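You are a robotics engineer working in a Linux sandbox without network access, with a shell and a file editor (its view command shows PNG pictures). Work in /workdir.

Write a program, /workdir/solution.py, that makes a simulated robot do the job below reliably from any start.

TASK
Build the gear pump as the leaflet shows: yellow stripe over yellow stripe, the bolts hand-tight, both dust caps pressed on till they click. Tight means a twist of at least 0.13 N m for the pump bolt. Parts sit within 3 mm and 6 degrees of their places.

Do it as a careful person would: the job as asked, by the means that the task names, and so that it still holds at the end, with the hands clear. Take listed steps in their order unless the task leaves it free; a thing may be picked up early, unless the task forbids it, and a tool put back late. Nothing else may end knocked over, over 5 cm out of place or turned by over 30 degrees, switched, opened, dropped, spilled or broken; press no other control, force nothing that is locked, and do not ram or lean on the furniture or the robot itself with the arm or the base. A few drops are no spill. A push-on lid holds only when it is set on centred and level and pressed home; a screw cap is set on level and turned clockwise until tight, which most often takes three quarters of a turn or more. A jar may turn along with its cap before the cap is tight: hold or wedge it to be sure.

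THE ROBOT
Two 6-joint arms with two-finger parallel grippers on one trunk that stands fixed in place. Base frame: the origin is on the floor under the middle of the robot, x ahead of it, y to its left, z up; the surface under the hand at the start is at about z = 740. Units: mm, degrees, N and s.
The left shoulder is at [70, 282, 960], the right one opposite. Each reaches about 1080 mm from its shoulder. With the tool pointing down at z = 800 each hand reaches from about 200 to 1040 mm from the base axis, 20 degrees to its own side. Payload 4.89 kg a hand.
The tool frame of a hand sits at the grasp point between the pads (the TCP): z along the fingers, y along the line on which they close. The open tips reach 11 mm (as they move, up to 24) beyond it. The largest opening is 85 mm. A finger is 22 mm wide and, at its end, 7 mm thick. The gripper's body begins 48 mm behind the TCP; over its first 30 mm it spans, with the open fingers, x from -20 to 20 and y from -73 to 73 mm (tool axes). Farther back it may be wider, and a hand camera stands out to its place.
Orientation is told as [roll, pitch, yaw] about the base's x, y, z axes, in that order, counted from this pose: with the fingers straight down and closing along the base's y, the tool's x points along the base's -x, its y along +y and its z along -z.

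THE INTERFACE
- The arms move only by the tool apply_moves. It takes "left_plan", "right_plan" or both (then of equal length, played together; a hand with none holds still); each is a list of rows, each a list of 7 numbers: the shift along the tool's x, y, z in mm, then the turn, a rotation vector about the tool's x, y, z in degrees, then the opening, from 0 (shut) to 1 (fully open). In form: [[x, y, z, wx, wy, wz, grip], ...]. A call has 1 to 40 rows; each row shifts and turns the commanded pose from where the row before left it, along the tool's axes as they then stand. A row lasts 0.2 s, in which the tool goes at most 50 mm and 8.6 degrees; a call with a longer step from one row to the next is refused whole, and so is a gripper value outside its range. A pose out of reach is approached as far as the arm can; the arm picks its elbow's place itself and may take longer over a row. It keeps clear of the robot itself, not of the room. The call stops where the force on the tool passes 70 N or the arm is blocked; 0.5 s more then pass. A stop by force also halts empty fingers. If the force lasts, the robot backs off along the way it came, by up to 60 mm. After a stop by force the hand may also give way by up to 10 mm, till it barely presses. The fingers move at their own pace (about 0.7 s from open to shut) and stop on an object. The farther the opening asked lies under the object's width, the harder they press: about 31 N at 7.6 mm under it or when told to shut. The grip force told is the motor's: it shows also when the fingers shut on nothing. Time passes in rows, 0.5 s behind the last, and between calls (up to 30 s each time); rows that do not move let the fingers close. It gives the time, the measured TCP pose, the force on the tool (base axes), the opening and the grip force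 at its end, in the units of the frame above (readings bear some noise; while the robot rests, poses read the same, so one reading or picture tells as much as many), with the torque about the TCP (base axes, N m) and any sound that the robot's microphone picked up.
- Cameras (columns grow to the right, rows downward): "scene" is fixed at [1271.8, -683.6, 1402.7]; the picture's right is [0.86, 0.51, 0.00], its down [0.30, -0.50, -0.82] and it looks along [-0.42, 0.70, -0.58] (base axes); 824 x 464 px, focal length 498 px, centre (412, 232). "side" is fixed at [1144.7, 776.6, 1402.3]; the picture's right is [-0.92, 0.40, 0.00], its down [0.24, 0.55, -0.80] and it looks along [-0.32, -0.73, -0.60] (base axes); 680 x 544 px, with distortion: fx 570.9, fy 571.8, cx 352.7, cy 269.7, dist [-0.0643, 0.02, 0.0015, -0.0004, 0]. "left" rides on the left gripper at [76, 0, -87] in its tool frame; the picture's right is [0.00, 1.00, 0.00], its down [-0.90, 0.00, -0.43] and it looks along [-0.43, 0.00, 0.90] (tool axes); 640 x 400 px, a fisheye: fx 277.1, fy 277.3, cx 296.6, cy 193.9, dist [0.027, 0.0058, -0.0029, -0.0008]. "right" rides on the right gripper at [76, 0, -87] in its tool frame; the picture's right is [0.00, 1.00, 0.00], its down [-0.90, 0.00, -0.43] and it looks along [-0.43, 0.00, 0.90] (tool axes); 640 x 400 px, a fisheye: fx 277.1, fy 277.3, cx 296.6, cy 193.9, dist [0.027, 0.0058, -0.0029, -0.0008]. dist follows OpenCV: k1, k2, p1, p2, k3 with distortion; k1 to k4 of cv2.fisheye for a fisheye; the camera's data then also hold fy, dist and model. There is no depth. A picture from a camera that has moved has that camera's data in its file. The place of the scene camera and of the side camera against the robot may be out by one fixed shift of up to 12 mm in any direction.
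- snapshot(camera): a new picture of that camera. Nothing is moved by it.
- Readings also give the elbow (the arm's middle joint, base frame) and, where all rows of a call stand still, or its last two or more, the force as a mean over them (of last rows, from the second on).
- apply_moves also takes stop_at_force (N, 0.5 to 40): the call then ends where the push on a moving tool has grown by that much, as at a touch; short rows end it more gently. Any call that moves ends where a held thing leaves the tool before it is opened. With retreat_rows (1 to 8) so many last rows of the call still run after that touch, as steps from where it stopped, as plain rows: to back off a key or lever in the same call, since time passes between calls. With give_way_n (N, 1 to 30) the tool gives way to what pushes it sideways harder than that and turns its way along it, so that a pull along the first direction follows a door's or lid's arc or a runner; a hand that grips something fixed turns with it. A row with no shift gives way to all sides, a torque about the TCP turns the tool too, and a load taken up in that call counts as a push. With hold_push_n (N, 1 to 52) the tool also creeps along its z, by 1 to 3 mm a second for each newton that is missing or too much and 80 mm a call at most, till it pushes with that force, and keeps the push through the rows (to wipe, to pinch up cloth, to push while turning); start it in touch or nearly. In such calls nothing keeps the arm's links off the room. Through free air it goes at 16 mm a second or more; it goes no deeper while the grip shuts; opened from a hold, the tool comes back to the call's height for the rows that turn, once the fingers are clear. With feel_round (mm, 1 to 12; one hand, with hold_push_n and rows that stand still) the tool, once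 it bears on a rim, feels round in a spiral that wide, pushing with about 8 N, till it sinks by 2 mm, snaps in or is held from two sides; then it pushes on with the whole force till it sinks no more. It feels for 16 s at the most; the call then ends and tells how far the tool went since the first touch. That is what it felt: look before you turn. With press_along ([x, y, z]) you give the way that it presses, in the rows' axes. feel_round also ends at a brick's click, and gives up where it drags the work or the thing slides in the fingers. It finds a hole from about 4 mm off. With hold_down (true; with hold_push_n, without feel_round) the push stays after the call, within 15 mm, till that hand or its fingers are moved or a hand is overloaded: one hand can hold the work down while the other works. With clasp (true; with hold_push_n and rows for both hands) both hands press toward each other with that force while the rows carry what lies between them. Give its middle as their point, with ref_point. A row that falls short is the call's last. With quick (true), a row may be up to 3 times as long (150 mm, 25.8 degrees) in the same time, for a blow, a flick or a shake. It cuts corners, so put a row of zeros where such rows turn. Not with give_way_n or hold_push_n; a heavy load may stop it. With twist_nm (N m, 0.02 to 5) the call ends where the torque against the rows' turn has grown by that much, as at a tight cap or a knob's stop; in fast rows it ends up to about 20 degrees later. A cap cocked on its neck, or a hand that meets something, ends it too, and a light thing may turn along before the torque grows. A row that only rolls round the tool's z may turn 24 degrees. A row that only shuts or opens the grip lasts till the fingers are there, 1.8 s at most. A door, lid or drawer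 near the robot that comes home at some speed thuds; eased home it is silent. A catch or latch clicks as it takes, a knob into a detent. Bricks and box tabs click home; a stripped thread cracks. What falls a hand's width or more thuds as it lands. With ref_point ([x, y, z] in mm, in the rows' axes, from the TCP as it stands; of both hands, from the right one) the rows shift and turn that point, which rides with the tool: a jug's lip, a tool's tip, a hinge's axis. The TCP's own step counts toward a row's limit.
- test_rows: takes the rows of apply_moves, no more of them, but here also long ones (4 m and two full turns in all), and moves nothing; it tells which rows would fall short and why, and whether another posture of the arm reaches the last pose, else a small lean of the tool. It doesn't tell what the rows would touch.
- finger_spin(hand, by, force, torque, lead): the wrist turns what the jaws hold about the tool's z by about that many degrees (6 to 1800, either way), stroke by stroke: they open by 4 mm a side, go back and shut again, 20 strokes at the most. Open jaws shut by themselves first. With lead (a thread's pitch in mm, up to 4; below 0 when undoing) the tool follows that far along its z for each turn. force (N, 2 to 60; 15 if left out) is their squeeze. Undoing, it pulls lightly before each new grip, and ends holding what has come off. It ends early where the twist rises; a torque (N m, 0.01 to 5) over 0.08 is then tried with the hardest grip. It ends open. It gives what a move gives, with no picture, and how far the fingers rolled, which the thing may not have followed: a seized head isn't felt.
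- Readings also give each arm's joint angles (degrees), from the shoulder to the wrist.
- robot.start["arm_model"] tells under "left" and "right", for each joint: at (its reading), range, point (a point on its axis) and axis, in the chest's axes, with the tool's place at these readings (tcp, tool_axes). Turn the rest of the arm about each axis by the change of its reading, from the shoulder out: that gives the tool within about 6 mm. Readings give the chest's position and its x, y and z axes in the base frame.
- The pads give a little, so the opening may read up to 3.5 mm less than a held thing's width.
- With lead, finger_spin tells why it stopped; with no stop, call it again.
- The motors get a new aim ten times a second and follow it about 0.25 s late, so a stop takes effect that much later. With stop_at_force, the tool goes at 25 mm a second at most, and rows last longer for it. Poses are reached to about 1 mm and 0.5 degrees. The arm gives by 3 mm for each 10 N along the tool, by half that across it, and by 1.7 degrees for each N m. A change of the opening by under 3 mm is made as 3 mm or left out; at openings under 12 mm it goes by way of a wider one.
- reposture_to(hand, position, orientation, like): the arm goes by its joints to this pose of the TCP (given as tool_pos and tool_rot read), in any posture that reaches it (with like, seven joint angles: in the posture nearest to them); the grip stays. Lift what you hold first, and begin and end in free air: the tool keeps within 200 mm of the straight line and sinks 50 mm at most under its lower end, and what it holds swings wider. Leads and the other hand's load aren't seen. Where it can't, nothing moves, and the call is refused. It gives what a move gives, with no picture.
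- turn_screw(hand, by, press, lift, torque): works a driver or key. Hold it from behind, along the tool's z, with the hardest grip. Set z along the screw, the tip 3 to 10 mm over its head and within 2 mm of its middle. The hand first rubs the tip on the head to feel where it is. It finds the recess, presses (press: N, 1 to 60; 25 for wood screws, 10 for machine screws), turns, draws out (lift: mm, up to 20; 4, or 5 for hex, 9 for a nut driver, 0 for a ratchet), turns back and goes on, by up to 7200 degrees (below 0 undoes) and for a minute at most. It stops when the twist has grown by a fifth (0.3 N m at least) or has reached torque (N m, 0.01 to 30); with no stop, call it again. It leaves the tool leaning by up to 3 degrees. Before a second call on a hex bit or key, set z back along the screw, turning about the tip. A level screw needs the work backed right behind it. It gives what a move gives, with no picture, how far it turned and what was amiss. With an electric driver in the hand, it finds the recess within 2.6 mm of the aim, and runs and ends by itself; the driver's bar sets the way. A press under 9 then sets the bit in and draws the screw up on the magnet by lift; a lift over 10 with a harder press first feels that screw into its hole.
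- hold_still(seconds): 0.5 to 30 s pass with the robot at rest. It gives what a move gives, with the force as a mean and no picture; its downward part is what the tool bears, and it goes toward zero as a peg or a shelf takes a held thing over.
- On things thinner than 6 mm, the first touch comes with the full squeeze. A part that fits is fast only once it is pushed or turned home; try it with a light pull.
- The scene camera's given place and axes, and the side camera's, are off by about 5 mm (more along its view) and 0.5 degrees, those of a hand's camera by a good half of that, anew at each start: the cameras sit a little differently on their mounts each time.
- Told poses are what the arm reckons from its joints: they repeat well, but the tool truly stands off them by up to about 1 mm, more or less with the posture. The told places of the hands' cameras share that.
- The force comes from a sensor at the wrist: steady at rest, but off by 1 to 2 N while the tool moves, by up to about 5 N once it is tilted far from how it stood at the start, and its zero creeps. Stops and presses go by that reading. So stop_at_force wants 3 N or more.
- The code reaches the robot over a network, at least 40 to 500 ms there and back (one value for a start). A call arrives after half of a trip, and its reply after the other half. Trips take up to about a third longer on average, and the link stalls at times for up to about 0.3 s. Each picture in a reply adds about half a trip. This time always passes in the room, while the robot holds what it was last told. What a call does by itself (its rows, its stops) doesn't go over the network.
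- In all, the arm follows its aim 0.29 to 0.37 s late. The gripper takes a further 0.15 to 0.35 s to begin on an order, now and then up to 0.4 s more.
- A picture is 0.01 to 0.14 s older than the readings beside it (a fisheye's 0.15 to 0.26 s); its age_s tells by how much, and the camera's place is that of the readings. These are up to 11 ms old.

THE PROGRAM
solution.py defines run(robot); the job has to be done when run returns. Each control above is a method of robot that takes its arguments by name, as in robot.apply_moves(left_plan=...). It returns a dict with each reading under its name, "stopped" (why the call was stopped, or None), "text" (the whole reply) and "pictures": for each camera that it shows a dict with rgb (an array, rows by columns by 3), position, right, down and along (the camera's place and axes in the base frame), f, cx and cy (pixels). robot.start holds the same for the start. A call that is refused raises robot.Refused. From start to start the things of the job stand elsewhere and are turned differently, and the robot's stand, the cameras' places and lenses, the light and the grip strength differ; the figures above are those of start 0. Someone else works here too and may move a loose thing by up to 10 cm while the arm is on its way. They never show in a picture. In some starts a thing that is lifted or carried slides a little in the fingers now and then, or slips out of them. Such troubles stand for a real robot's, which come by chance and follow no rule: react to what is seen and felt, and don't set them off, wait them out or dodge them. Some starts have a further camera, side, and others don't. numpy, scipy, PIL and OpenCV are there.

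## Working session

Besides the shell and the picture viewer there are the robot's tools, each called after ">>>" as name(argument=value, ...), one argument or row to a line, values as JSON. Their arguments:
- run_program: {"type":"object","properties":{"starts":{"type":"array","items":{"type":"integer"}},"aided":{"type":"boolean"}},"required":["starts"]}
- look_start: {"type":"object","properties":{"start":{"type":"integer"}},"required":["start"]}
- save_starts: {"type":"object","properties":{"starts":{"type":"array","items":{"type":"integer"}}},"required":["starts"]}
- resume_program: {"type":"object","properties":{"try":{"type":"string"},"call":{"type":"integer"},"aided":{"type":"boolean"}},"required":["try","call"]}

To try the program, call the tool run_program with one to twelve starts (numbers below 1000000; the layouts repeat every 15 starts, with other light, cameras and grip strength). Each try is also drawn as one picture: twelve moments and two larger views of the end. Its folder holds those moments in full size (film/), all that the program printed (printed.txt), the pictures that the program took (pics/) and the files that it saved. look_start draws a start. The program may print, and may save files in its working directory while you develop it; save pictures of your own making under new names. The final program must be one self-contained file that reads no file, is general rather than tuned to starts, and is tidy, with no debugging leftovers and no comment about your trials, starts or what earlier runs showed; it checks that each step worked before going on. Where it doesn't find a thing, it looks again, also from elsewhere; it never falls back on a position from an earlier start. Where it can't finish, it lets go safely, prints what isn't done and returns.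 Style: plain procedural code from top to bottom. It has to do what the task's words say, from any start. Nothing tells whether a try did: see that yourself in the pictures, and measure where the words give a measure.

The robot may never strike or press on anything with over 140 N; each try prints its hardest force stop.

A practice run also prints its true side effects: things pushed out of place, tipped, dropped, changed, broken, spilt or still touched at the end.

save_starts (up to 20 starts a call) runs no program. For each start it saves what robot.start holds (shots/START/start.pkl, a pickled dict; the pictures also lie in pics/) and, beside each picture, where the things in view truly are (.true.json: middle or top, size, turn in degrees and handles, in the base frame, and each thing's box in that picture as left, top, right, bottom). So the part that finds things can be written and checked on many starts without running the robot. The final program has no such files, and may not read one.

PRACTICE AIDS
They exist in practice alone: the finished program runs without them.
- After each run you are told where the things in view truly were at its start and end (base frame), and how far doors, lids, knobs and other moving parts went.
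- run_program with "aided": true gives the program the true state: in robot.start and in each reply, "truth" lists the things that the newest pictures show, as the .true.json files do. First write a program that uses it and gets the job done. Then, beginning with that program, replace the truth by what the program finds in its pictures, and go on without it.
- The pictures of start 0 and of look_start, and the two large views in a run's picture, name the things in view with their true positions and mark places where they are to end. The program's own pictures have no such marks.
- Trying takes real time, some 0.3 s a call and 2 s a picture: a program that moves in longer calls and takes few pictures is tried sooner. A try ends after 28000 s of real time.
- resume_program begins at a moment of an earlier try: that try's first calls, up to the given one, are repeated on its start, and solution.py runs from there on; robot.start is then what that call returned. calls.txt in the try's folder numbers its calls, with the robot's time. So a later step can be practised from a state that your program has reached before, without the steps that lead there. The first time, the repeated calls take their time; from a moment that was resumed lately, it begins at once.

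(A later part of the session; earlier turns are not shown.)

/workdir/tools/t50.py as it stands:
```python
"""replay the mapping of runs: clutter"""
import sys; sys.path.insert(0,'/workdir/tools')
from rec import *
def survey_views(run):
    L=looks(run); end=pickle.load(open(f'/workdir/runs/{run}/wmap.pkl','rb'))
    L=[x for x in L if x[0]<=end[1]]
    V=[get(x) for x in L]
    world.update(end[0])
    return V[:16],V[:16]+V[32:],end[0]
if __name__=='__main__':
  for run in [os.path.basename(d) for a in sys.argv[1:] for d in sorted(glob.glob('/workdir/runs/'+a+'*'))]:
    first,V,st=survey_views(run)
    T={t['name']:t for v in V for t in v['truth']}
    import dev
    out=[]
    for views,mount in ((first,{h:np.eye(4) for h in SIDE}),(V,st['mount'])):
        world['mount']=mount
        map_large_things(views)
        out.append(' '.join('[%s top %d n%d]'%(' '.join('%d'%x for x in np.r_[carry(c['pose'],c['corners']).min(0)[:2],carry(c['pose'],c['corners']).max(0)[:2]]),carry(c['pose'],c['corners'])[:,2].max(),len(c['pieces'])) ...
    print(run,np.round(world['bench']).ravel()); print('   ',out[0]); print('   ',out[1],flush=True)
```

```bash
cd /workdir && (python tools/t50.py 034 > /tmp/t50a.txt 2>&1 &) ; (python tools/t50.py 035 > /tmp/t50b.txt 2>&1 &) ; cat src/15_arm.py src/20_motion.py
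```

```text
# ---------------------------------------------------------------- the arms

UPPER_ARM, FOREARM, WRIST_ASIDE, WRIST_AHEAD, HAND_LENGTH = 425.0, 392.0, 134.0, 100.0, 242.0
CAMERA_PLACE = np.array([76.0, 0.0, -87.0])
# The first joint is kept from swinging outward, since the room beside the robot is not mapped.
JOINT_RANGES = np.array([(-26, 120), (-60, 108), (9, 160), (-20, 250), (18, 162), (-172, 172)], float)


def shoulder_of(hand):
    return np.array([60.0, 420.0 * SIDE[hand], 960.0])


def joints_for(hand, poses):
    """The six joint angles for each tool pose; not finite where the arm cannot take it."""
    side, x, z = SIDE[hand], poses[..., :3, 0], poses[..., :3, 2]
    hub = poses[..., :3, 3] - HAND_LENGTH * z - shoulder_of(hand)
    with np.errstate(invalid="ignore"):
        heading = np.arctan2(hub[..., 1], hub[..., 0]) + side * np.arcsin(WRIST_ASIDE / length(hub[..., :2]))
        ahead = np.stack([np.cos(heading), np.sin(heading), 0 * heading], -1)
        left = np.cross(UP, ahead)
        link = unit(np.cross(z, left))
        wrist = hub - WRIST_AHEAD * link
        out, up = (wrist * ahead).sum(-1), wrist[..., 2]
        elbow = np.arccos((out ** 2 + up ** 2 - UPPER_ARM ** 2 - FOREARM ** 2) / (2 * UPPER_ARM * FOREARM))
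        lift = np.arctan2(out, up) - np.arctan2(FOREARM * np.sin(elbow), UPPER_ARM + FOREARM * np.cos(elbow))
        pitch = lift + elbow + np.arctan2(link[..., 2], (link * ahead).sum(-1))
        swing = np.pi / 2 + side * np.arctan2((z * left).sum(-1), (z * np.cross(left, link)).sum(-1))
        roll = side * np.arctan2((np.cross(link, x) * z).sum(-1), -(link * x).sum(-1))
        joints = np.degrees(np.stack([-side * heading, lift, elbow, pitch, swing, roll], -1))
    return joints


def links_of(hand, joints):
    """The tool poses for these joint angles, and balls (x, y, z, radius) that enclose the arm."""
    side, angles = SIDE[hand], np.radians(joints)[..., None]
    heading, lift, elbow, pitch, swing, roll = np.moveaxis(angles, -2, 0)
    ahead = np.concatenate([np.cos(heading), -side * np.sin(heading), 0 * heading], -1)
    left = np.cross(UP, ahead)
    inward = -side * left
    rising = ahead * np.sin(lift) + UP * np.cos(lift)
    bend = shoulder_of(hand) + UPPER_ARM * rising
    onward = ahead * np.sin(lift + elbow) + UP * np.cos(lift + elbow)
    wrist = bend + FOREARM * onward
    link = ahead * np.cos(lift + elbow - pitch) - UP * np.sin(lift + elbow - pitch)
    hub = wrist + WRIST_ASIDE * inward + WRIST_AHEAD * link
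    z = np.cross(left, link) * np.sin(swing) + inward * np.cos(swing)
    x = side * np.cross(z, link) * np.sin(roll) - link * np.cos(roll)
    poses = np.zeros(z.shape[:-1] + (4, 4))
    poses[..., :3, :], poses[..., 3, 3] = np.stack([x, np.cross(z, x), z, hub + HAND_LENGTH * z], -1), 1
    upper, fore = bend + 138 * inward, bend + 7 * inward
    tubes = [(upper - UPPER_ARM * rising, upper - 140 * rising, 54, 8), (upper - 110 * rising, upper + 19 * inward, 79, 5), (upper, upper, 79, 1),
             (fore, fore + 70 * onward, 57, 3), (fore + 100 * onward, fore + 310 * onward, 39, 9),
             (fore + 330 * onward, fore + 402 * onward, 63, 4), (wrist, wrist + 120 * inward, 44, 5),
             (hub - 118 * link, hub + 10 * link, 47, 5), (hub - 20 * z, hub + 100 * z, 44, 5)]
    balls = [np.concatenate([a + (b - a) * share, radius + 0 * heading], -1)
             for a, b, radius, count in tubes for share in np.linspace(0, 1, count)]
    return poses, np.stack(balls, -2)


def tip_reach(width):
    """How far the fingertips stand beyond the TCP at this opening."""
    return float(np.interp(width, (0, 10, 21, 34, 47, 59, 72, 85), (24, 24.4, 24.1, 23.1, 21.6, 19.4, 15.9, 10.7)))


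def finger_balls(width):
    """The finger on the +y side as balls in the tool's frame: the pad, and the links behind it."""
    y, z = width / 2, tip_reach(width)
    crank = np.interp(width, (0, 58, 85), (56, 62, 62)), np.interp(width, (0, 85), (-64, -88))
    pad = [(x, y + out, z - back, 0) for x in np.linspace(-11, 11, 5)
           for out, back in ((0, 0), (7, 0), (0, 9), (14, 7), (0, 18), (15, 18), (0, 28), (17, 28), (0, 37))]
    links = [ball for x in (-1, 1) for ball in (
        (7 * x, y + 17, z - 40, 6.5), (9 * x, y + 25.5, z - 51, 7), (14 * x, y + 7.5, z - 44.5, 6),
        (9 * x, (y + 25.5 + crank[0]) / 2, (z - 51 + crank[1]) / 2, 8), (9 * x, *crank, 9))]
    return np.array(pad, float), np.array(links)


def hand_balls(width):
    finger = np.vstack(finger_balls(width))
    body = [(x, y, -60, 12) for x in (-8, 8) for y in (-25, 0, 25)]
    body += [(0, 0, -105, 42), (-41, 0, -100, 26), (48, 0, -108, 20), (72, 0, -96, 24), (90, 0, -96, 24)]
    return np.vstack([finger, finger * (1, -1, 1, 1), body])


def within_ranges(joints):
    return ((joints > JOINT_RANGES[:, 0]) & (joints < JOINT_RANGES[:, 1])).all(-1)


def room_at(hand, joints, balls, things):
    """The least distance of the arm and these tool balls to the bench and to each thing, for each row of joint angles."""
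    poses, arm = links_of(hand, joints)
    centres = np.concatenate([arm[..., :3], balls[:, :3] @ poses[:, :3, :3].swapaxes(1, 2) + poses[:, None, :3, 3]], 1)
    radii = np.concatenate([arm[0, :, 3], balls[:, 3]])
    low, high = centres - radii[:, None], centres + radii[:, None]
    room = np.full((1 + len(things), len(joints)), 40.0)
    room[0] = low[..., 2].min(1) - BENCH
    for row, thing in zip(room[1:], things):
        corners = carry(thing["pose"], thing["corners"])
        near = low[..., 2] < corners[:, 2].max() + 40
        near[near] = ((low[near] < corners.max(0) + 40) & (high[near] > corners.min(0) - 40)).all(1)
        which, ball = np.nonzero(near)
        np.minimum.at(row, which, distance_to([thing], centres[near], 110.0) - radii[ball])
    return room


def strain(hand, poses, width, things):
    """How awkward each tool pose is, by its nearness to things and to the joints' ends; infinite where it cannot be."""
    joints = joints_for(hand, poses)
    cost, able = np.full(len(poses), np.inf), within_ranges(joints)
    if able.any():
        joints = joints[able]
        room = room_at(hand, joints, hand_balls(width), things)
        nearness = (6 / (np.maximum(room[1:], 0) + 1) ** 1.3 * (room[1:] < 25)).sum(0)
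        awkward = nearness + (14 / joints[:, 2]) ** 2 + 0.3 * (joints[:, 5] / 172) ** 4
        cost[able] = np.where(room.min(0) > 0.4, awkward, np.inf)
    return cost


def chain(stops):
    """Joint angles in small steps through these stops."""
    pace = np.array([0.7, 0.7, 1.0, 2.0, 2.0, 4.0])
    legs = [np.linspace(a, b, 2 + int((abs(b - a) / pace).sum()))[1:] for a, b in zip(stops, stops[1:])]
    return np.vstack([stops[0]] + legs)


def high_detours(first, last):
    """Joint angles by which the arm may pass over things, the plainest way first."""
    lift, fold = np.array([0, -1, 0, -1, 0, 0]), np.array([0, -0.8, 1, 0.2, 0, 0])
    lifts = sorted(itertools.product((0, 3, 6, 10, 15, 22), repeat=2), key=sum)
    detours = [[first + a * lift, last + b * lift] for a, b in lifts]
    chance = np.random.default_rng(0)
    for _ in range(120):
        a, b, c = chance.uniform(0, (12, 12, 30))
        halfway = first + chance.uniform() * (last - first) + c * lift + chance.normal(0, 20) * fold
        halfway += chance.normal(0, (12, 0, 0, 10, 10, 30))
        detours.append([first + a * lift + chance.uniform(0, 12) * fold, halfway, last + b * lift + chance.uniform(0, 12) * fold])
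    return detours


def low_detours(hand, first, last, balls, things):
    """Joint angles by which the hand keeps close over the bench, so that its load cannot fall far; the lowest way first."""
    ends = links_of(hand, np.array([first, last]))[0]
    share = np.linspace(0, 1, 8 + int(sum(gap(*ends)) / 20))[:, None]
    line = links_of(hand, first + share * (last - first))[0]
    own = (line[:, 2, :3] @ balls[:, :3].T + line[:, 2, 3:] - balls[:, 3]).min(1) - BENCH
    aside, heights, detours = unit(np.cross(UP, (ends[1] - ends[0])[:3, 3])), np.arange(12, 200, 12.0), []
    for bulge in (0, 40, -40, 80, -80, 140, -140):
        way = shifted(line, bulge * np.sin(np.pi * share) * aside - own[:, None] * UP)
        joints = joints_for(hand, np.array([raised(way, height) for height in heights]))
        free = within_ranges(joints)
        free[free] = room_at(hand, joints[free], balls, things).min(0) > 11 if free.any() else []
        floor = np.where(free.any(0), heights[free.argmax(0)], own)
        floor[[0, -1]] = own[[0, -1]]
        floor = (ndimage.maximum_filter1d(floor, 3) - 30 * (len(share) - 1) * abs(share - share.T)).max(1)
        way = shifted(way, floor[:, None] * UP)
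        detours.append((length(np.diff(way[:, :3, 3], axis=0)) @ floor[1:], joints_for(hand, way[1:-1])))
    return [detour for _, detour in sorted(detours, key=lambda pair: pair[0]) if np.isfinite(detour).all()]


def find_route(hand, start, goal, balls, things, loaded):
    """Tool poses from start to goal that keep clear of everything, or None."""
    first, last = ends = joints_for(hand, np.array([start, goal]))
    if not np.isfinite(ends).all():
        return None
    end_room = room_at(hand, ends, balls, things).min(0)
    choices = [(7, detour) for detour in low_detours(hand, first, last, balls, things)] if loaded else []
    for wanted, detour in choices + list(itertools.product((22, 8), high_detours(first, last))):
        joints = chain([first, *detour, last])
        if ((joints < np.minimum(JOINT_RANGES[:, 0], ends.min(0))) | (joints > np.maximum(JOINT_RANGES[:, 1], ends.max(0)))).any():
            continue
        poses = links_of(hand, joints)[0]
        gone = np.r_[0, np.cumsum(length(np.diff(poses[:, :3, 3], axis=0)))]
        need = np.minimum(*(room - 1.5 + 0.25 * np.maximum(way - 50, 0) for room, way in zip(end_room, (gone, gone[-1] - gone))))
        if (room_at(hand, joints, balls, things).min(0) > np.minimum(need, wanted)).all():
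            return poses
    return None


# ---------------------------------------------------------------- talking to the robot

def note(reply):
    world["reply"] = reply
    world["sounds"] += str(reply.get("heard", ""))
    return reply


def tool_pose(hand):
    reply = world["reply"]
    pose = frame(reply[hand + "_tool_pos"])
    pose[:3, :3] = Rotation.from_euler("xyz", reply[hand + "_tool_rot"], degrees=True).as_matrix()
    return pose @ DOWN


def opening(hand):
    return world["reply"][hand + "_width"]


def play(hand, poses, **options):
    """Runs the commanded pose through these poses. Gives False where the robot stopped early."""
    for first in range(0, len(poses), 40):
        way = np.array([world["aim"][hand], *poses[first:first + 40]])
        steps = inverse(way[:-1]) @ way[1:]
        rows = np.c_[steps[:, :3, 3], turn_of(steps), np.full(len(steps), min(world["grip"][hand] / 85, 1))]
        reply = note(world["robot"].apply_moves(**{hand + "_plan": rows.tolist()}, **options))
        world["aim"][hand], reached = way[-1], tool_pose(hand)
        if reply["stopped"] or "hold_push_n" in options:
            line = unit(way[-1, :3, 3] - way[0, :3, 3])
            on_line = shifted(way[-1], line * ((reached - way[-1])[:3, 3] @ line))
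            distance, angle = gap(on_line, reached)
            world["aim"][hand] = on_line if "stop_at_force" in options and distance < 1.5 and angle < 2 else reached
        if "blocked" in str(reply["stopped"]):
            raise Trouble("the arm was blocked")
        if reply["stopped"]:
            return False
    return True


def take_up_drift(hand):
    """In free air: draws the reckoned commanded pose toward the measured one."""
    aim, reached = world["aim"][hand], tool_pose(hand)
    distance, angle = gap(aim, reached)
    share = 1.0 if distance > 1.5 or angle > 1.2 else 0.4
    world["aim"][hand] = shifted(aim @ frame(turn=share * turn_of(inverse(aim) @ reached)), share * (reached - aim)[:3, 3])


def glide(hand, pose, step=15.0):
    """A straight move through free air."""
    if not play(hand, between(world["aim"][hand], pose, step)):
        raise Trouble("the arm was stopped on its way")
    take_up_drift(hand)


def feel(hand, pose, push, step=3.0):
    """A straight move that ends at a touch. Gives the distance that is left."""
    start = world["aim"][hand]
    play(hand, between(start, pose, step), stop_at_force=push)
    return (pose - tool_pose(hand))[:3, 3] @ unit((pose - start)[:3, 3])


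def press(hand, poses, push, **options):
    """Runs through these poses while pushing straight down."""
    play(hand, poses, hold_push_n=push, press_along=(-world["aim"][hand][2, :3]).tolist(), **options)


def set_grip(hand, width):
    world["grip"][hand] = width
    play(hand, [world["aim"][hand]])


def obstacles(hand, *spared):
    """What this hand has to keep clear of, the other arm's resting place included."""
    idle_arm = make_thing("arm", flat(400, -530 * SIDE[hand], 1060), [slab(None, 700, 300, 0, 450)])
    return others(world["held"] and world["held"]["thing"], *spared) + [idle_arm]


def carried_balls(hand):
    """Balls that enclose the hand and what it holds."""
    held = world["held"]
    if not held:
        return np.vstack([hand_balls(opening(hand)), hand_balls(world["grip"][hand])])
    skin = carry(held["pose"], skin_of(held["thing"]["kind"]))
    return np.vstack([hand_balls(opening(hand)), np.c_[skin, np.zeros(len(skin))]])


def parking_pose(hand):
    return flat(600, 520 * SIDE[hand], 1090) @ DOWN


def route_to(hand, goal):
    """A free way to a pose, if need be by way of the hand's parking place."""
    start, balls, things = world["aim"][hand], carried_balls(hand), obstacles(hand)
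    for stops in ([start, goal], [start, parking_pose(hand), goal]):
        legs = [find_route(hand, a, b, balls, things, bool(world["held"])) for a, b in zip(stops, stops[1:])]
        if all(leg is not None for leg in legs):
            return np.concatenate(legs)
    raise Trouble("no free way for the arm")


def travel(hand, goal):
    """Takes the hand to a pose round everything, slowly at both ends. The other arm makes room first."""
    if world["busy"] not in (None, hand):
        park(world["busy"])
    world["busy"] = hand
    route = route_to(hand, goal)
    distance, angle = gap(route[:-1], route[1:])
    gone = np.cumsum(distance)
    pace, turn_pace = (18, 6) if world["held"] else (36, 7.5)
    rows = np.cumsum(np.maximum(distance / np.minimum(pace, 8 + 0.35 * np.minimum(gone, gone[-1] - gone)), angle / turn_pace))
    chosen = [route[0]] + [route[1:][rows <= row][-1] for row in np.arange(1, rows[-1]) if rows[0] <= row] + [goal]
    if not play(hand, [pose for a, b in zip(chosen, chosen[1:]) for pose in between(a, b, 48, 8.4)]):
        raise Trouble("the arm was stopped on its way")
    take_up_drift(hand)
    distance, angle = gap(world["aim"][hand], goal)
    if distance > 15 or angle > 8:
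        raise Trouble("the arm fell short")
    if distance > 1.5 or angle > 1.2:
        glide(hand, goal)


def park(hand):
    travel(hand, parking_pose(hand))
    world["busy"] = None


def easiest(hand, poses, width, extra=0.0):
    """The tool pose that is least awkward and near at hand, with its cost."""
    with np.errstate(invalid="ignore"):
        far = np.nan_to_num(abs(joints_for(hand, poses) - joints_for(hand, world["aim"][hand])).max(1))
    cost = strain(hand, poses, width, obstacles(hand)) + far / 400 + extra
    return poses[np.argmin(cost)], cost.min()


def look(hand):
    note(world["robot"].hold_still(seconds=0.5))
    picture = world["robot"].snapshot(camera=hand)["pictures"][hand]
    return make_view(hand, picture, tool_pose(hand), opening(hand))


def slant_of(poses, point):
    """The tangent of the angle from the vertical under which the hand's camera sees a point given in the tool's frame."""
    ray = poses[..., :3, :3] @ (np.array(point) - CAMERA_PLACE)
    return length(ray[..., :2]) / np.maximum(-ray[..., 2], 1)


def viewpoint(hand, point, distance, views):
    """A tool pose for a steep look at a point, from farther off if need be and unlike these views, with its cost."""
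    settings = np.array(list(itertools.product(range(0, 360, 15), (-55, -45, -35, -25, -12, 0, 15, 30), (0, 50, 110))))
    poses = np.array([shifted(pointing(yaw, tilt), point) @ frame((0, 0, -distance - more)) for yaw, tilt, more in settings])
    rays = unit(poses[:, :3, :3] @ CAMERA_PLACE + poses[:, :3, 3] - point)
    alike = sum(3 * np.maximum(1 - length(rays - unit(eye_of(view) - point)) / 0.7, 0) for view in views)
    return easiest(hand, poses, 85, slant_of(poses, (0, 0, distance)) ** 2 + alike + settings[:, 2] / 20)


def looks_at(point, distance, count, hands=SIDE):
    """Views of a point from unlike sides, each by whichever of these hands has the better one."""
    views = []
    for _ in range(count):
        pose, cost, hand = min(((*viewpoint(hand, point, distance, views), hand) for hand in hands),
                               key=lambda choice: choice[1] + 1.5 * (choice[2] != world["busy"]))
        if not np.isfinite(cost):
            raise Trouble("no place to look from")
        travel(hand, pose)
        if world["grip"][hand] < 85:
            set_grip(hand, 85)
        views.append(look(hand))
    return views
```

```bash
cd /workdir && cat src/50_grips.py
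```

```text
# ---------------------------------------------------------------- grips

STAND_OFF = 55.0
LEAFLET_LEEWAY = 32.0


def tips_at(place, tilt, low, width, lead=None):
    """The tool pose whose tilted fingertips reach down to low over a place, their middle lead ahead of it."""
    lead = np.clip(tilt / 5, -11, 11) if lead is None else lead
    middle = (lead * np.cos(np.radians(tilt)), 0, low + 11 * abs(np.sin(np.radians(tilt))))
    return place @ shifted(pointing(0, tilt), middle) @ frame((0, 0, -tip_reach(width)))


def make_grip(place, tilt, low, width, spare, cost=0.0, final=True, lead=None):
    """A grip in the part's frame; final says that it is fit for putting the part into the pump."""
    return {"tool": tips_at(place, tilt, low, width, lead), "width": width, "open": width + spare, "release": width + spare,
            "final": final, "cost": cost + 0.5 * (tilt / 45) ** 2 + 1.5 * (spare < 8)}


def both_ways(*tilts):
    return sorted({sign * tilt for tilt in tilts for sign in (1, -1)})


def clear_of(kind, grips):
    """The grips whose open fingers keep clear of the part itself."""
    part = [make_thing(kind, np.eye(4))]
    return [grip for grip in grips if distance_to(part, carry(grip["tool"], hand_balls(grip["open"])[:, :3])).min() > 1.2]


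def plate_grips(kind):
    """Across the plate; and, only to fetch it from afar, by the housing's end wall or by a port of the cover."""
    width, low = HOLDS[kind]
    grips = [make_grip(flat(x, 0, 0, yaw), tilt, low + higher, width, spare, (x / 20) ** 2 + higher, abs(x) < 20 and not higher)
             for spare, higher in ((9, 0), (5, 0), (8, 2.5)) for yaw in (0, 180) for x in (0, -13, 13, -30, 30)
             for tilt in both_ways(0, 10, 20, 28, 36, 45, 55)]
    if kind == "housing":
        grips += [make_grip(flat(x, 0, 0, yaw), tilt, 13, 22.3, 9, 3.0, False)
                  for x in (-42.8, 42.8) for yaw in (90, 270) for tilt in both_ways(30, 36, 42, 47, 52)]
    return grips + clear_of(kind, [make_grip(flat(*port["middle"][:2], 0, yaw), tilt, 29.5, 2 * port["corner"], 9, 2.0, False)
                                   for port in PIECES[kind][2:] for yaw in range(0, 360, 15) for tilt in both_ways(20, 33, 44, 54)])


@functools.cache
def skew_grips(kind):
    """Askew on a long lying part, which the shutting fingers swing round."""
    bench, grips = inverse(resting(kind, "lying")), []
    for station, skew, yaw, tilt in itertools.product((8, -12), both_ways(20, 38, 56), (0, 180), both_ways(20, 33, 43, 52)):
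        grip = make_grip(bench @ flat(station, 0, 0, yaw + skew), tilt, 1.5, PIECES[kind][0]["corner"] * 2, 6 + 0.6 * abs(skew), 4.0, False)
        grips.append(dict(grip, swing=bench @ turned(resting(kind, "lying"), skew * UP, (station, 0, 0))))
    return clear_of(kind, grips)


def fetching_grips(kind):
    """Only to fetch a stout lying part from an awkward place: by its two ends or, high or low and rolled round it, by its thickest piece."""
    bench, height = inverse(resting(kind, "lying")), height_of(kind)
    thick = max(PIECES[kind], key=lambda piece: piece["half"][0])
    radius, tilts, grips = thick["half"][0], both_ways(0, 12, 22, 30, 38, 46, 55), []
    place, lows = bench @ flat(thick["middle"][2] - height / 2, 0, 0), sorted({max(radius - 7, 1.5), min(radius - 2, 7.5)})
    for tilt, low, spare, turn in itertools.product(tilts, lows, (9, 6), (flat(0, 0, 0), flat(0, 0, 0, 180))):
        grips += [make_grip(bench @ turn @ flat(0, 0, 0, 90), tilt, low, height, spare, 3.0, False)] if height < 78 else []
        grips += [make_grip(frame(turn=(0, 0, roll)) @ place @ turn, tilt, low, 2 * radius, spare, 2.0 + abs(roll) / 10, False) for roll in (0, -15, 15)]
    return grips


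def lying_grips(kind):
    """Leaning along a lying part, near its top. A bolt may also be taken lower on its shank, or rolled round it."""
    bench, height, grips = inverse(resting(kind, "lying")), height_of(kind), []
    radius = max(piece["half"][0] for piece in PIECES[kind])
    for lean, (yaw, sign) in itertools.product((-55, -45, -30, -15, 0, 15, 30, 38, 45, 52, 60), ((0, -1), (180, 1))):
        cost = ((lean - 50) / 40) ** 2 if lean > 0 else 1.0
        if kind != "bolt":
            station = height / 2 - {"dowel": 13, "idler gear": 7, "drive gear": 7}.get(kind, 4)
            if lean >= 0 or "gear" not in kind:
                grips.append(make_grip(bench @ flat(station, 0, 0, yaw), sign * lean, max(radius - 7, 1.5), HOLDS[kind][0], 14, cost))
            continue
        station = np.interp(lean, (30, 45, 60), (10, 5.5, -5.5))
        for back, roll, spare in itertools.product((0, 10, 22), (0, -13, 13), (12, 7)):
            low = 1.5 + (12 + spare / 2) * abs(np.sin(np.radians(roll)))
            if back < 15 or not roll:
                place = frame(turn=(0, 0, roll)) @ bench @ flat(station - back, 0, 0, yaw)
                grip = make_grip(place, sign * lean, low, 10, spare, cost + back / 10 + abs(roll) / 10, lean >= 0 and not roll and back < 15)
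                grips.append(dict(grip, release=28))
    return grips if kind in ("bolt", "dowel") else grips + fetching_grips(kind)


@functools.cache
def grips_for(kind, way):
    if kind in PLATES or way == "lying":
        return plate_grips(kind) if kind in PLATES else lying_grips(kind)
    width, low = HOLDS[kind]
    bench = inverse(resting(kind, way))
    if way == "upside down":
        leads = {tilt: np.sign(tilt) * min((width / 2 - 1.5) / np.cos(np.radians(tilt)) - 11, abs(tilt) / 5) for tilt in both_ways(0, 20, 35, 40, 45, 50, 55)}
        return [make_grip(bench, tilt, 1.5, width, spare, 0.0, False, lead) for tilt, lead in leads.items() for spare in (12, 7)]
    return ([make_grip(bench, tilt, low, width, spare) for spare in (12, 7) for tilt in both_ways(0, 10, 20, 28, 36, 44, 52, 60)]
            + [make_grip(bench, tilt, low + 1, width, 12, 3.0, False, 3) for tilt in (38, 43, 47, 51, 55)])


def same_poses(kind, way, pose):
    """All poses that put the part in the same place."""
    if way != "lying" and kind not in PLATES:
        return np.array([pose @ flat(0, 0, 0, yaw) for yaw in np.arange(0, 360, 7.5)])
    if kind in ("wear plate", "housing", "bushing", "dowel"):
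        return np.array([pose, turned(pose, 180 * UP, carry(pose, height_of(kind) / 2 * UP))])
    return pose[None]


def tool_costs(hand, tools, widths, things, clearings):
    """The strain of an array of tool poses, with one width for each column, and of the poses by which they are left."""
    costs = np.full(tools.shape[:2], np.inf)
    for width in set(widths):
        which = np.equal(widths, width)
        poses = tools[:, which].reshape(-1, 4, 4)
        cost = strain(hand, poses, width, things)
        for clearing in clearings:
            able = np.isfinite(cost)
            cost[able] += 0.3 * strain(hand, clearing(poses[able]), width, things)
        costs[:, which] = cost.reshape(len(tools), -1)
    return costs


def bench_costs(hand, poses, grips, things):
    """For each pose of a loose part and each grip, the cost of picking it up or setting it down so."""
    tools = poses[:, None] @ np.array([grip["tool"] for grip in grips])
    clearings = [lambda tool: tool @ frame((0, 0, -STAND_OFF)), lambda tool: tool @ frame((0, 0, -20)), lambda tool: raised(tool, 8)]
    return (tool_costs(hand, tools, [grip["open"] for grip in grips], things, clearings)
            + np.minimum(0.2 * slant_of(tools, (0, 0, 20)) ** 2, 2) + [grip["cost"] for grip in grips])


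def release_lift(step, grip):
    """How far over its seat a part is let go, so that the fingertips stay clear of what is built."""
    deck = max(top_of(thing) for thing in named("base", *PLATES) if thing["fitted"] or thing["kind"] == "base")
    lift = deck + 2 - carry(grip["tool"], finger_balls(grip["width"])[0][:, :3])[:, 2].min() - BENCH - step[1][2]
    return lift if lift > 3 else 0.0


def seat_pose(hand, step):
    """Where a part belongs, as this hand reckons. What goes on the cover follows the cover's play."""
    return world["pump"][hand] @ (world["cover shift"] if step[2] > 120 else np.eye(4)) @ frame(step[1])


def pump_costs(hand, step, grips, things):
    """For each grip the best pose of the part in the pump, and the cost of putting it there."""
    seats, rise = same_poses(step[0], "upright", seat_pose(hand, step)), step[2] - step[1][2]
    lifts = np.array([release_lift(step, grip) for grip in grips])
    apt = (lifts < rise - 5) & [grip["final"] for grip in grips]
    costs = np.full((len(seats), len(grips)), np.inf)
    if apt.any():
        tools = seats[:, None] @ np.array([grip["tool"] for grip in grips])[apt]
        widths = np.array([grip["release"] for grip in grips])[apt]
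        costs[:, apt] = tool_costs(hand, shifted(tools, lifts[apt, None] * UP), widths, things, [lambda tool: raised(tool, 15)])
        costs[:, apt] += 0.3 * tool_costs(hand, raised(tools, rise + 12), widths, things, [])
    return seats[costs.argmin(0)], costs.min(0)


# ---------------------------------------------------------------- planning a move

def failures_like(tools):
    """A cost for each tool pose that is like one which has failed."""
    return sum(1.5 * (sum(gap(tools.reshape(-1, 4, 4), tool)) < 25).reshape(tools.shape[:-2]) for tool in world["failed"])


def pick_options(thing, spared=(), added=(), grips=None):
    """The ways to pick a part up, the best first."""
    grips = grips or grips_for(thing["kind"], thing["way"])
    poses, options = same_poses(thing["kind"], thing["way"], thing["pose"]), []
    tools = poses[:, None] @ np.array([grip["tool"] for grip in grips])
    for hand in SIDE:
        costs = bench_costs(hand, poses, grips, obstacles(hand, thing, *spared) + list(added))
        costs += failures_like(tools) + 0.2 * (hand != world["busy"])
        options += [{"hand": hand, "grip": grip, "from": poses[best], "tool": poses[best] @ grip["tool"], "cost": cost}
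                    for grip, best, cost in zip(grips, costs.argmin(0), costs.min(0)) if np.isfinite(cost)]
    return sorted(options, key=lambda option: option["cost"])


def least_cost(options):
    return min([np.inf] + [option["cost"] for option in options])


def finished_pump():
    return make_thing("pump", world["pump"]["left"], [slab(None, 108, 58, 42, 139)])


def free_spots(thing, count):
    """Places on the mat with room for this part, spread over the reach of both hands."""
    places = np.array([(x, y, BENCH + 8) for x in range(620, 921, 25) for y in range(-450, 451, 25)], float)
    room = distance_to(others(thing), places, 150.0) - length(thing["corners"] - thing["middle"]).max()
    places, room = places[room > min(15, room.max() - 10)], room[room > min(15, room.max() - 10)]
    chosen = [np.argmax(room)]
    while len(chosen) < min(count, len(places)):
        chosen.append(np.argmax(length(places[:, None] - places[chosen]).min(1) + 1.5 * np.minimum(room, 50)))
    return places[chosen, :2]


def direct_plans(thing, step, options):
    """The options that lead straight into the pump."""
    plans = []
    for hand in SIDE:
        own = [option for option in options if option["hand"] == hand]
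        if own:
            seats, costs = pump_costs(hand, step, [option["grip"] for option in own], obstacles(hand, thing))
            plans += [dict(option, move=fit, step=step, to=seat, cost=option["cost"] + cost) for option, seat, cost in zip(own, seats, costs)]
    return [plan for plan in plans if np.isfinite(plan["cost"])]


def sets_down(grip, poses):
    """Whether a part so held can rest in one of these poses, with the tool from above and the fingers clear of the bench."""
    tools = poses @ grip["tool"]
    heights = tools[:, 2, :3] @ finger_balls(grip["open"])[0][:, :3].T + tools[:, 2, 3:]
    return ((tools[:, 2, 2] < -0.5) & (heights.min(1) > BENCH + 0.4)).any()


def resting_plans(thing, options, way):
    """The options that lead to a rest of this way on the bench, from which a good grip leads on into the pump."""
    kind, step = thing["kind"], next(step for step in world["steps"] if step[0] == thing["kind"])
    yaws = range(0, 360, 30) if kind in PLATES or way == "lying" else [0]
    rests = [flat(x, y, BENCH, yaw) @ resting(kind, way) for x, y in free_spots(thing, 12) for yaw in yaws]
    poses = np.concatenate([same_poses(kind, way, rest)[::2 if len(yaws) == 1 else 1] for rest in rests])
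    if way == "lying" != thing["way"]:
        poses = np.array([pose @ flat(0, 0, 0, roll) for pose in poses for roll in (0, 180)])
    grips, onward, plans = grips_for(kind, way), np.full(len(rests), 30.0), []
    for hand in SIDE:
        lasts = pump_costs(hand, step, grips, obstacles(hand, thing))[1]
        best = np.argsort(lasts + [grip["cost"] for grip in grips])[:8]
        costs = bench_costs(hand, poses, [grips[index] for index in best], obstacles(hand, thing) + [finished_pump()])
        onward = np.minimum(onward, (costs + lasts[best]).reshape(len(rests), -1).min(1))
    for hand in SIDE:
        own = [option for option in options if option["hand"] == hand and sets_down(option["grip"], poses[:2])][:8]
        if own:
            costs = bench_costs(hand, poses, [dict(option["grip"], cost=0) for option in own], obstacles(hand, thing))
            costs += np.repeat(onward, len(poses) // len(rests))[:, None] + 5 * (kind in CAPS and way == "lying")
            plans += [dict(option, move=fetch, to=poses[best], rest=rests[best * len(rests) // len(poses)], way=way, cost=option["cost"] + cost + 1.5)
                      for option, best, cost in zip(own, costs.argmin(0), costs.min(0))]
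    return [plan for plan in plans if np.isfinite(plan["cost"])]


def bench_plans(thing, options):
    """Ways to set a part down in a handier place, resting as it does or turned a quarter toward upright."""
    ways = {thing["way"], "lying" if thing["kind"] in ("bolt", "dowel") or thing["way"] == "upside down" else "upright"}
    if thing["kind"] in ("bolt", "dowel") or "gear" in thing["kind"]:
        ways = {thing["way"] if "gear" in thing["kind"] else "lying"}
    return [plan for way in sorted(ways) for plan in resting_plans(thing, options, way)]


def swing_plans(thing):
    """Ways to swing a long lying part round by a pinch askew."""
    if thing["way"] != "lying" or thing["kind"] not in ("bolt", "dowel"):
        return []
    plans = {}
    for option in pick_options(thing, grips=skew_grips(thing["kind"])):
        pose = option["from"] @ option["grip"]["swing"]
        if pose.round().tobytes() not in plans:
            onward = least_cost(pick_options(dict(thing, pose=pose), [thing]))
            plans[pose.round().tobytes()] = dict(option, move=swing, to=pose, cost=option["cost"] + onward)
    return list(plans.values())


def handy_starts(tools, spared):
    """For each hand the handiest of these poses of its shut fingers, with their costs."""
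    starts = []
    for hand in SIDE if len(tools) else []:
        costs = bench_costs(hand, tools, [{"tool": np.eye(4), "open": 0, "cost": 0}], obstacles(hand, *spared))[:, 0] + 3 * failures_like(tools)
        best = np.argsort(costs)[:min(60, np.isfinite(costs).sum())]
        starts += [(hand, tools[best], costs[best])] if len(best) else []
    return starts


def shove_plans(thing, move, starts, way, run_up, extra):
    """Ways to shove a part over the bench in one direction, from these starts, to where a grip comes easier."""
    skin, shares, plans = carry(thing["pose"], skin_of(thing["kind"])) + 3 * UP, np.linspace(0.1, 1, 8)[:, None], []
    for reach in (30, 60, 110) if starts else []:
        room = distance_to(others(thing), skin + shares[:, None] * reach * way).min(1)
        choices = []
        for hand, tools, costs in starts:
            along = [strain(hand, shifted(tools, shift), 0, obstacles(hand, thing)) for shift in shares * (run_up + reach) * way]
            costs = costs + np.max(along, 0)
            choices.append({"move": move, "hand": hand, "tool": tools[costs.argmin()], "shift": (run_up + reach) * way,
                            "to": shifted(thing["pose"], reach * way), "cost": extra + 0.3 * costs.min()})
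        plan = min(choices, key=lambda choice: choice["cost"])
        if np.isinf(plan["cost"]) or room.min() < min(8, distance_to(others(thing), skin).min() - 1):
            break
        moved = dict(thing, pose=plan["to"])
        onward = min(least_cost(pick_options(moved, [thing])), length(middle_of(moved) - shoulder_of(plan["hand"])) / 20 + 200 / (room[-1] + 10))
        plans.append(dict(plan, cost=plan["cost"] + onward))
    return plans


def drag_plans(thing):
    """Ways to draw a plate by its rim, or a lying part lengthwise, under the shut fingertips."""
    if thing["kind"] in PLATES:
        rim, outward = rim_of(thing["pieces"][0], 20)
        points, ways, extra = carry(thing["pose"], rim - 10 * outward + thing["pieces"][0]["half"][2] * UP), ring(1, 12), 3
    elif thing["way"] == "lying":
        axis = carry(thing["pose"], np.linspace(6, height_of(thing["kind"]) - 5, 6)[:, None] * UP)
        points, ways, extra = axis - distance_to([thing], axis)[:, None] * UP, unit(thing["pose"][:3, 2] * [[1, 1, 0], [-1, -1, 0]]), 10
    else:
        return []
    tools = np.array([tips_at(flat(x, y, 0, yaw), tilt, z, 0, 11) for x, y, z in points
                      for yaw in range(-180, 180, 10) for tilt in (15, 25, 33, 39, 44, 49, 54)])
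    balls = hand_balls(0)[:, :3] @ tools[:, :3, :3].swapaxes(1, 2) + tools[:, None, :3, 3]
    starts = handy_starts(tools[distance_to([thing], balls).min(1) > -1.5], [thing])
    return [plan for way in ways for plan in shove_plans(thing, drag, starts, way, 0, extra)]


def sweep_plans(thing):
    """Ways to push a part ahead of the shut fingertips, which start behind it and keep low."""
    skin, tips, plans = carry(thing["pose"], skin_of(thing["kind"])), [], []
    for yaw, tilt, spin in itertools.product(range(0, 360, 15), (8, 25, 40, 52), range(0, 360, 90)):
        tool = pointing(yaw, tilt) @ flat(0, 0, 0, spin)
        points = carry(tool, hand_balls(0)[:, :3])
        lowest = np.r_[points[points[:, 2] < points[:, 2].min() + 3, :2].mean(0), points[:, 2].min()]
        tips += [shifted(tool, low * UP - lowest) for low in thing["floor"] + np.array([2, FOOT_PLATE + 1.5]) if low < skin[:, 2].max() - 4]
    for way in carry(world["pump"]["left"], ring(1, 12)) - world["pump"]["left"][:3, 3]:
        across, middle = np.cross(UP, way), skin.mean(0) * (1, 1, 0)
        run_up = 17 - ((skin - middle) @ way).min()
        tools = np.concatenate([shifted(np.array(tips), middle - run_up * way + share * np.ptp(skin @ across) * across) for share in (-0.25, 0, 0.25)])
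        onward = [strain(hand, shifted(tools, 40 * way), 0, obstacles(hand, thing)) for hand in SIDE]
        plans += shove_plans(thing, sweep, handy_starts(tools[np.isfinite(onward).any(0)], []), way, 10, 8)
    return plans


def slide_plan(offset):
    """How to slide the leaflet and its foot along their length, to this offset from their own place."""
    stand, plans = named("leaflet foot", "leaflet"), []
    pose = stand[1]["pose"]
    reach = offset - (pose[:3, 3] - stand[1]["home"]) @ pose[:3, 0]
    side, shift = np.sign(reach), reach * pose[:3, 0]
    stages = {share: [dict(part, pose=shifted(part["pose"], share * shift)) for part in stand] for share in (0, 0.5, 1)}
    swept = np.vstack([carry(stages[share][0]["pose"], skin_of("leaflet foot")) for share in (0.5, 1)])
    blocked = abs(reach) < 10 or distance_to(named("clutter", "base", "low rack", "tall rack", "plate stand"), swept).min() < 0
    extra = np.inf if blocked else 4 + 6 * (distance_to(loose(*COUNTS), swept).min() < 3)
    tools = np.array([shifted(pointing(yaw_of(pose) + yaw, side * sign * tilt), carry(pose, (-side * 210, 0, 0)))
                      @ frame((11 * side * sign, 0, -tip_reach(0))) for yaw, sign in ((0, 1), (180, -1)) for tilt in (15, 25, 35, 45, 55)])
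    for hand in SIDE:
        costs = sum(strain(hand, shifted(tools, share * shift - 15 * unit(shift)), 0, obstacles(hand, *stand) + stage)
                    for share, stage in stages.items())
        plans.append({"move": slide_leaflet, "hand": hand, "tool": tools[costs.argmin()], "shift": shift, "stand": stages[1],
                      "cost": extra + 0.2 * costs.min()})
    return min(plans, key=lambda plan: plan["cost"])


def slide_plans(thing):
    """Ways to slide the leaflet aside so that an elbow gets past it; beyond its leeway only where it can be slid back."""
    stand, things = named("leaflet foot", "leaflet"), world["things"]
    plans = {offset: slide_plan(offset) for offset in both_ways(LEAFLET_LEEWAY, 70, 110, 150) if stand}
    for offset, plan in plans.items():
        world["things"] = others(*named("leaflet foot", "leaflet")) + plan["stand"]
        if abs(offset) > LEAFLET_LEEWAY:
            plan["cost"] += slide_plan(0)["cost"] + abs(offset) / 50
        if np.isfinite(plan["cost"]):
            onward = least_cost(pick_options(thing))
            plan["cost"] += min(onward, least_cost(drag_plans(thing)) + 4) if onward > 12 else onward
    world["things"] = things
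    return list(plans.values())


def loose(*kinds):
    return [thing for thing in named(*kinds) if not thing["fitted"]]


def plan_move(thing, step):
    """The part to move next and how, so that this one gets into the pump or, with no step, to a handier place."""
    options = pick_options(thing)
    if least_cost(options) > 9:
        for other in sorted(loose(*COUNTS), key=lambda other: length(middle_of(other) - middle_of(thing)))[1:5]:
            if least_cost(pick_options(thing, [other])) < min(least_cost(options) - 3, 20):
                plans = bench_plans(other, pick_options(other))
                if plans:
                    return other, min(plans, key=lambda plan: plan["cost"])
        plans = []
        for more_plans in (swing_plans, drag_plans, slide_plans, sweep_plans) if not thing["sunk"] else []:
            plans += more_plans(thing) if least_cost(plans + options) > 11 or more_plans != sweep_plans else []
        if least_cost(plans) < least_cost(options):
            return thing, min(plans, key=lambda plan: plan["cost"])
    plans = direct_plans(thing, step, options) if step and (thing["kind"] not in CAPS or thing["way"] == "upright") else []
    if least_cost(plans) > least_cost(options) + 4:
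        plans += bench_plans(thing, options)
    return thing, min(plans, key=lambda plan: plan["cost"], default=None)


def gets_out_of_reach(thing):
    """Whether a part will be hard to get at once the pump stands, and had better be fetched now."""
    spared = loose(*COUNTS)
    later = least_cost(pick_options(thing, spared, [finished_pump()]))
    return later > 9 or later > max(5, least_cost(pick_options(thing, spared)) + 2)
```

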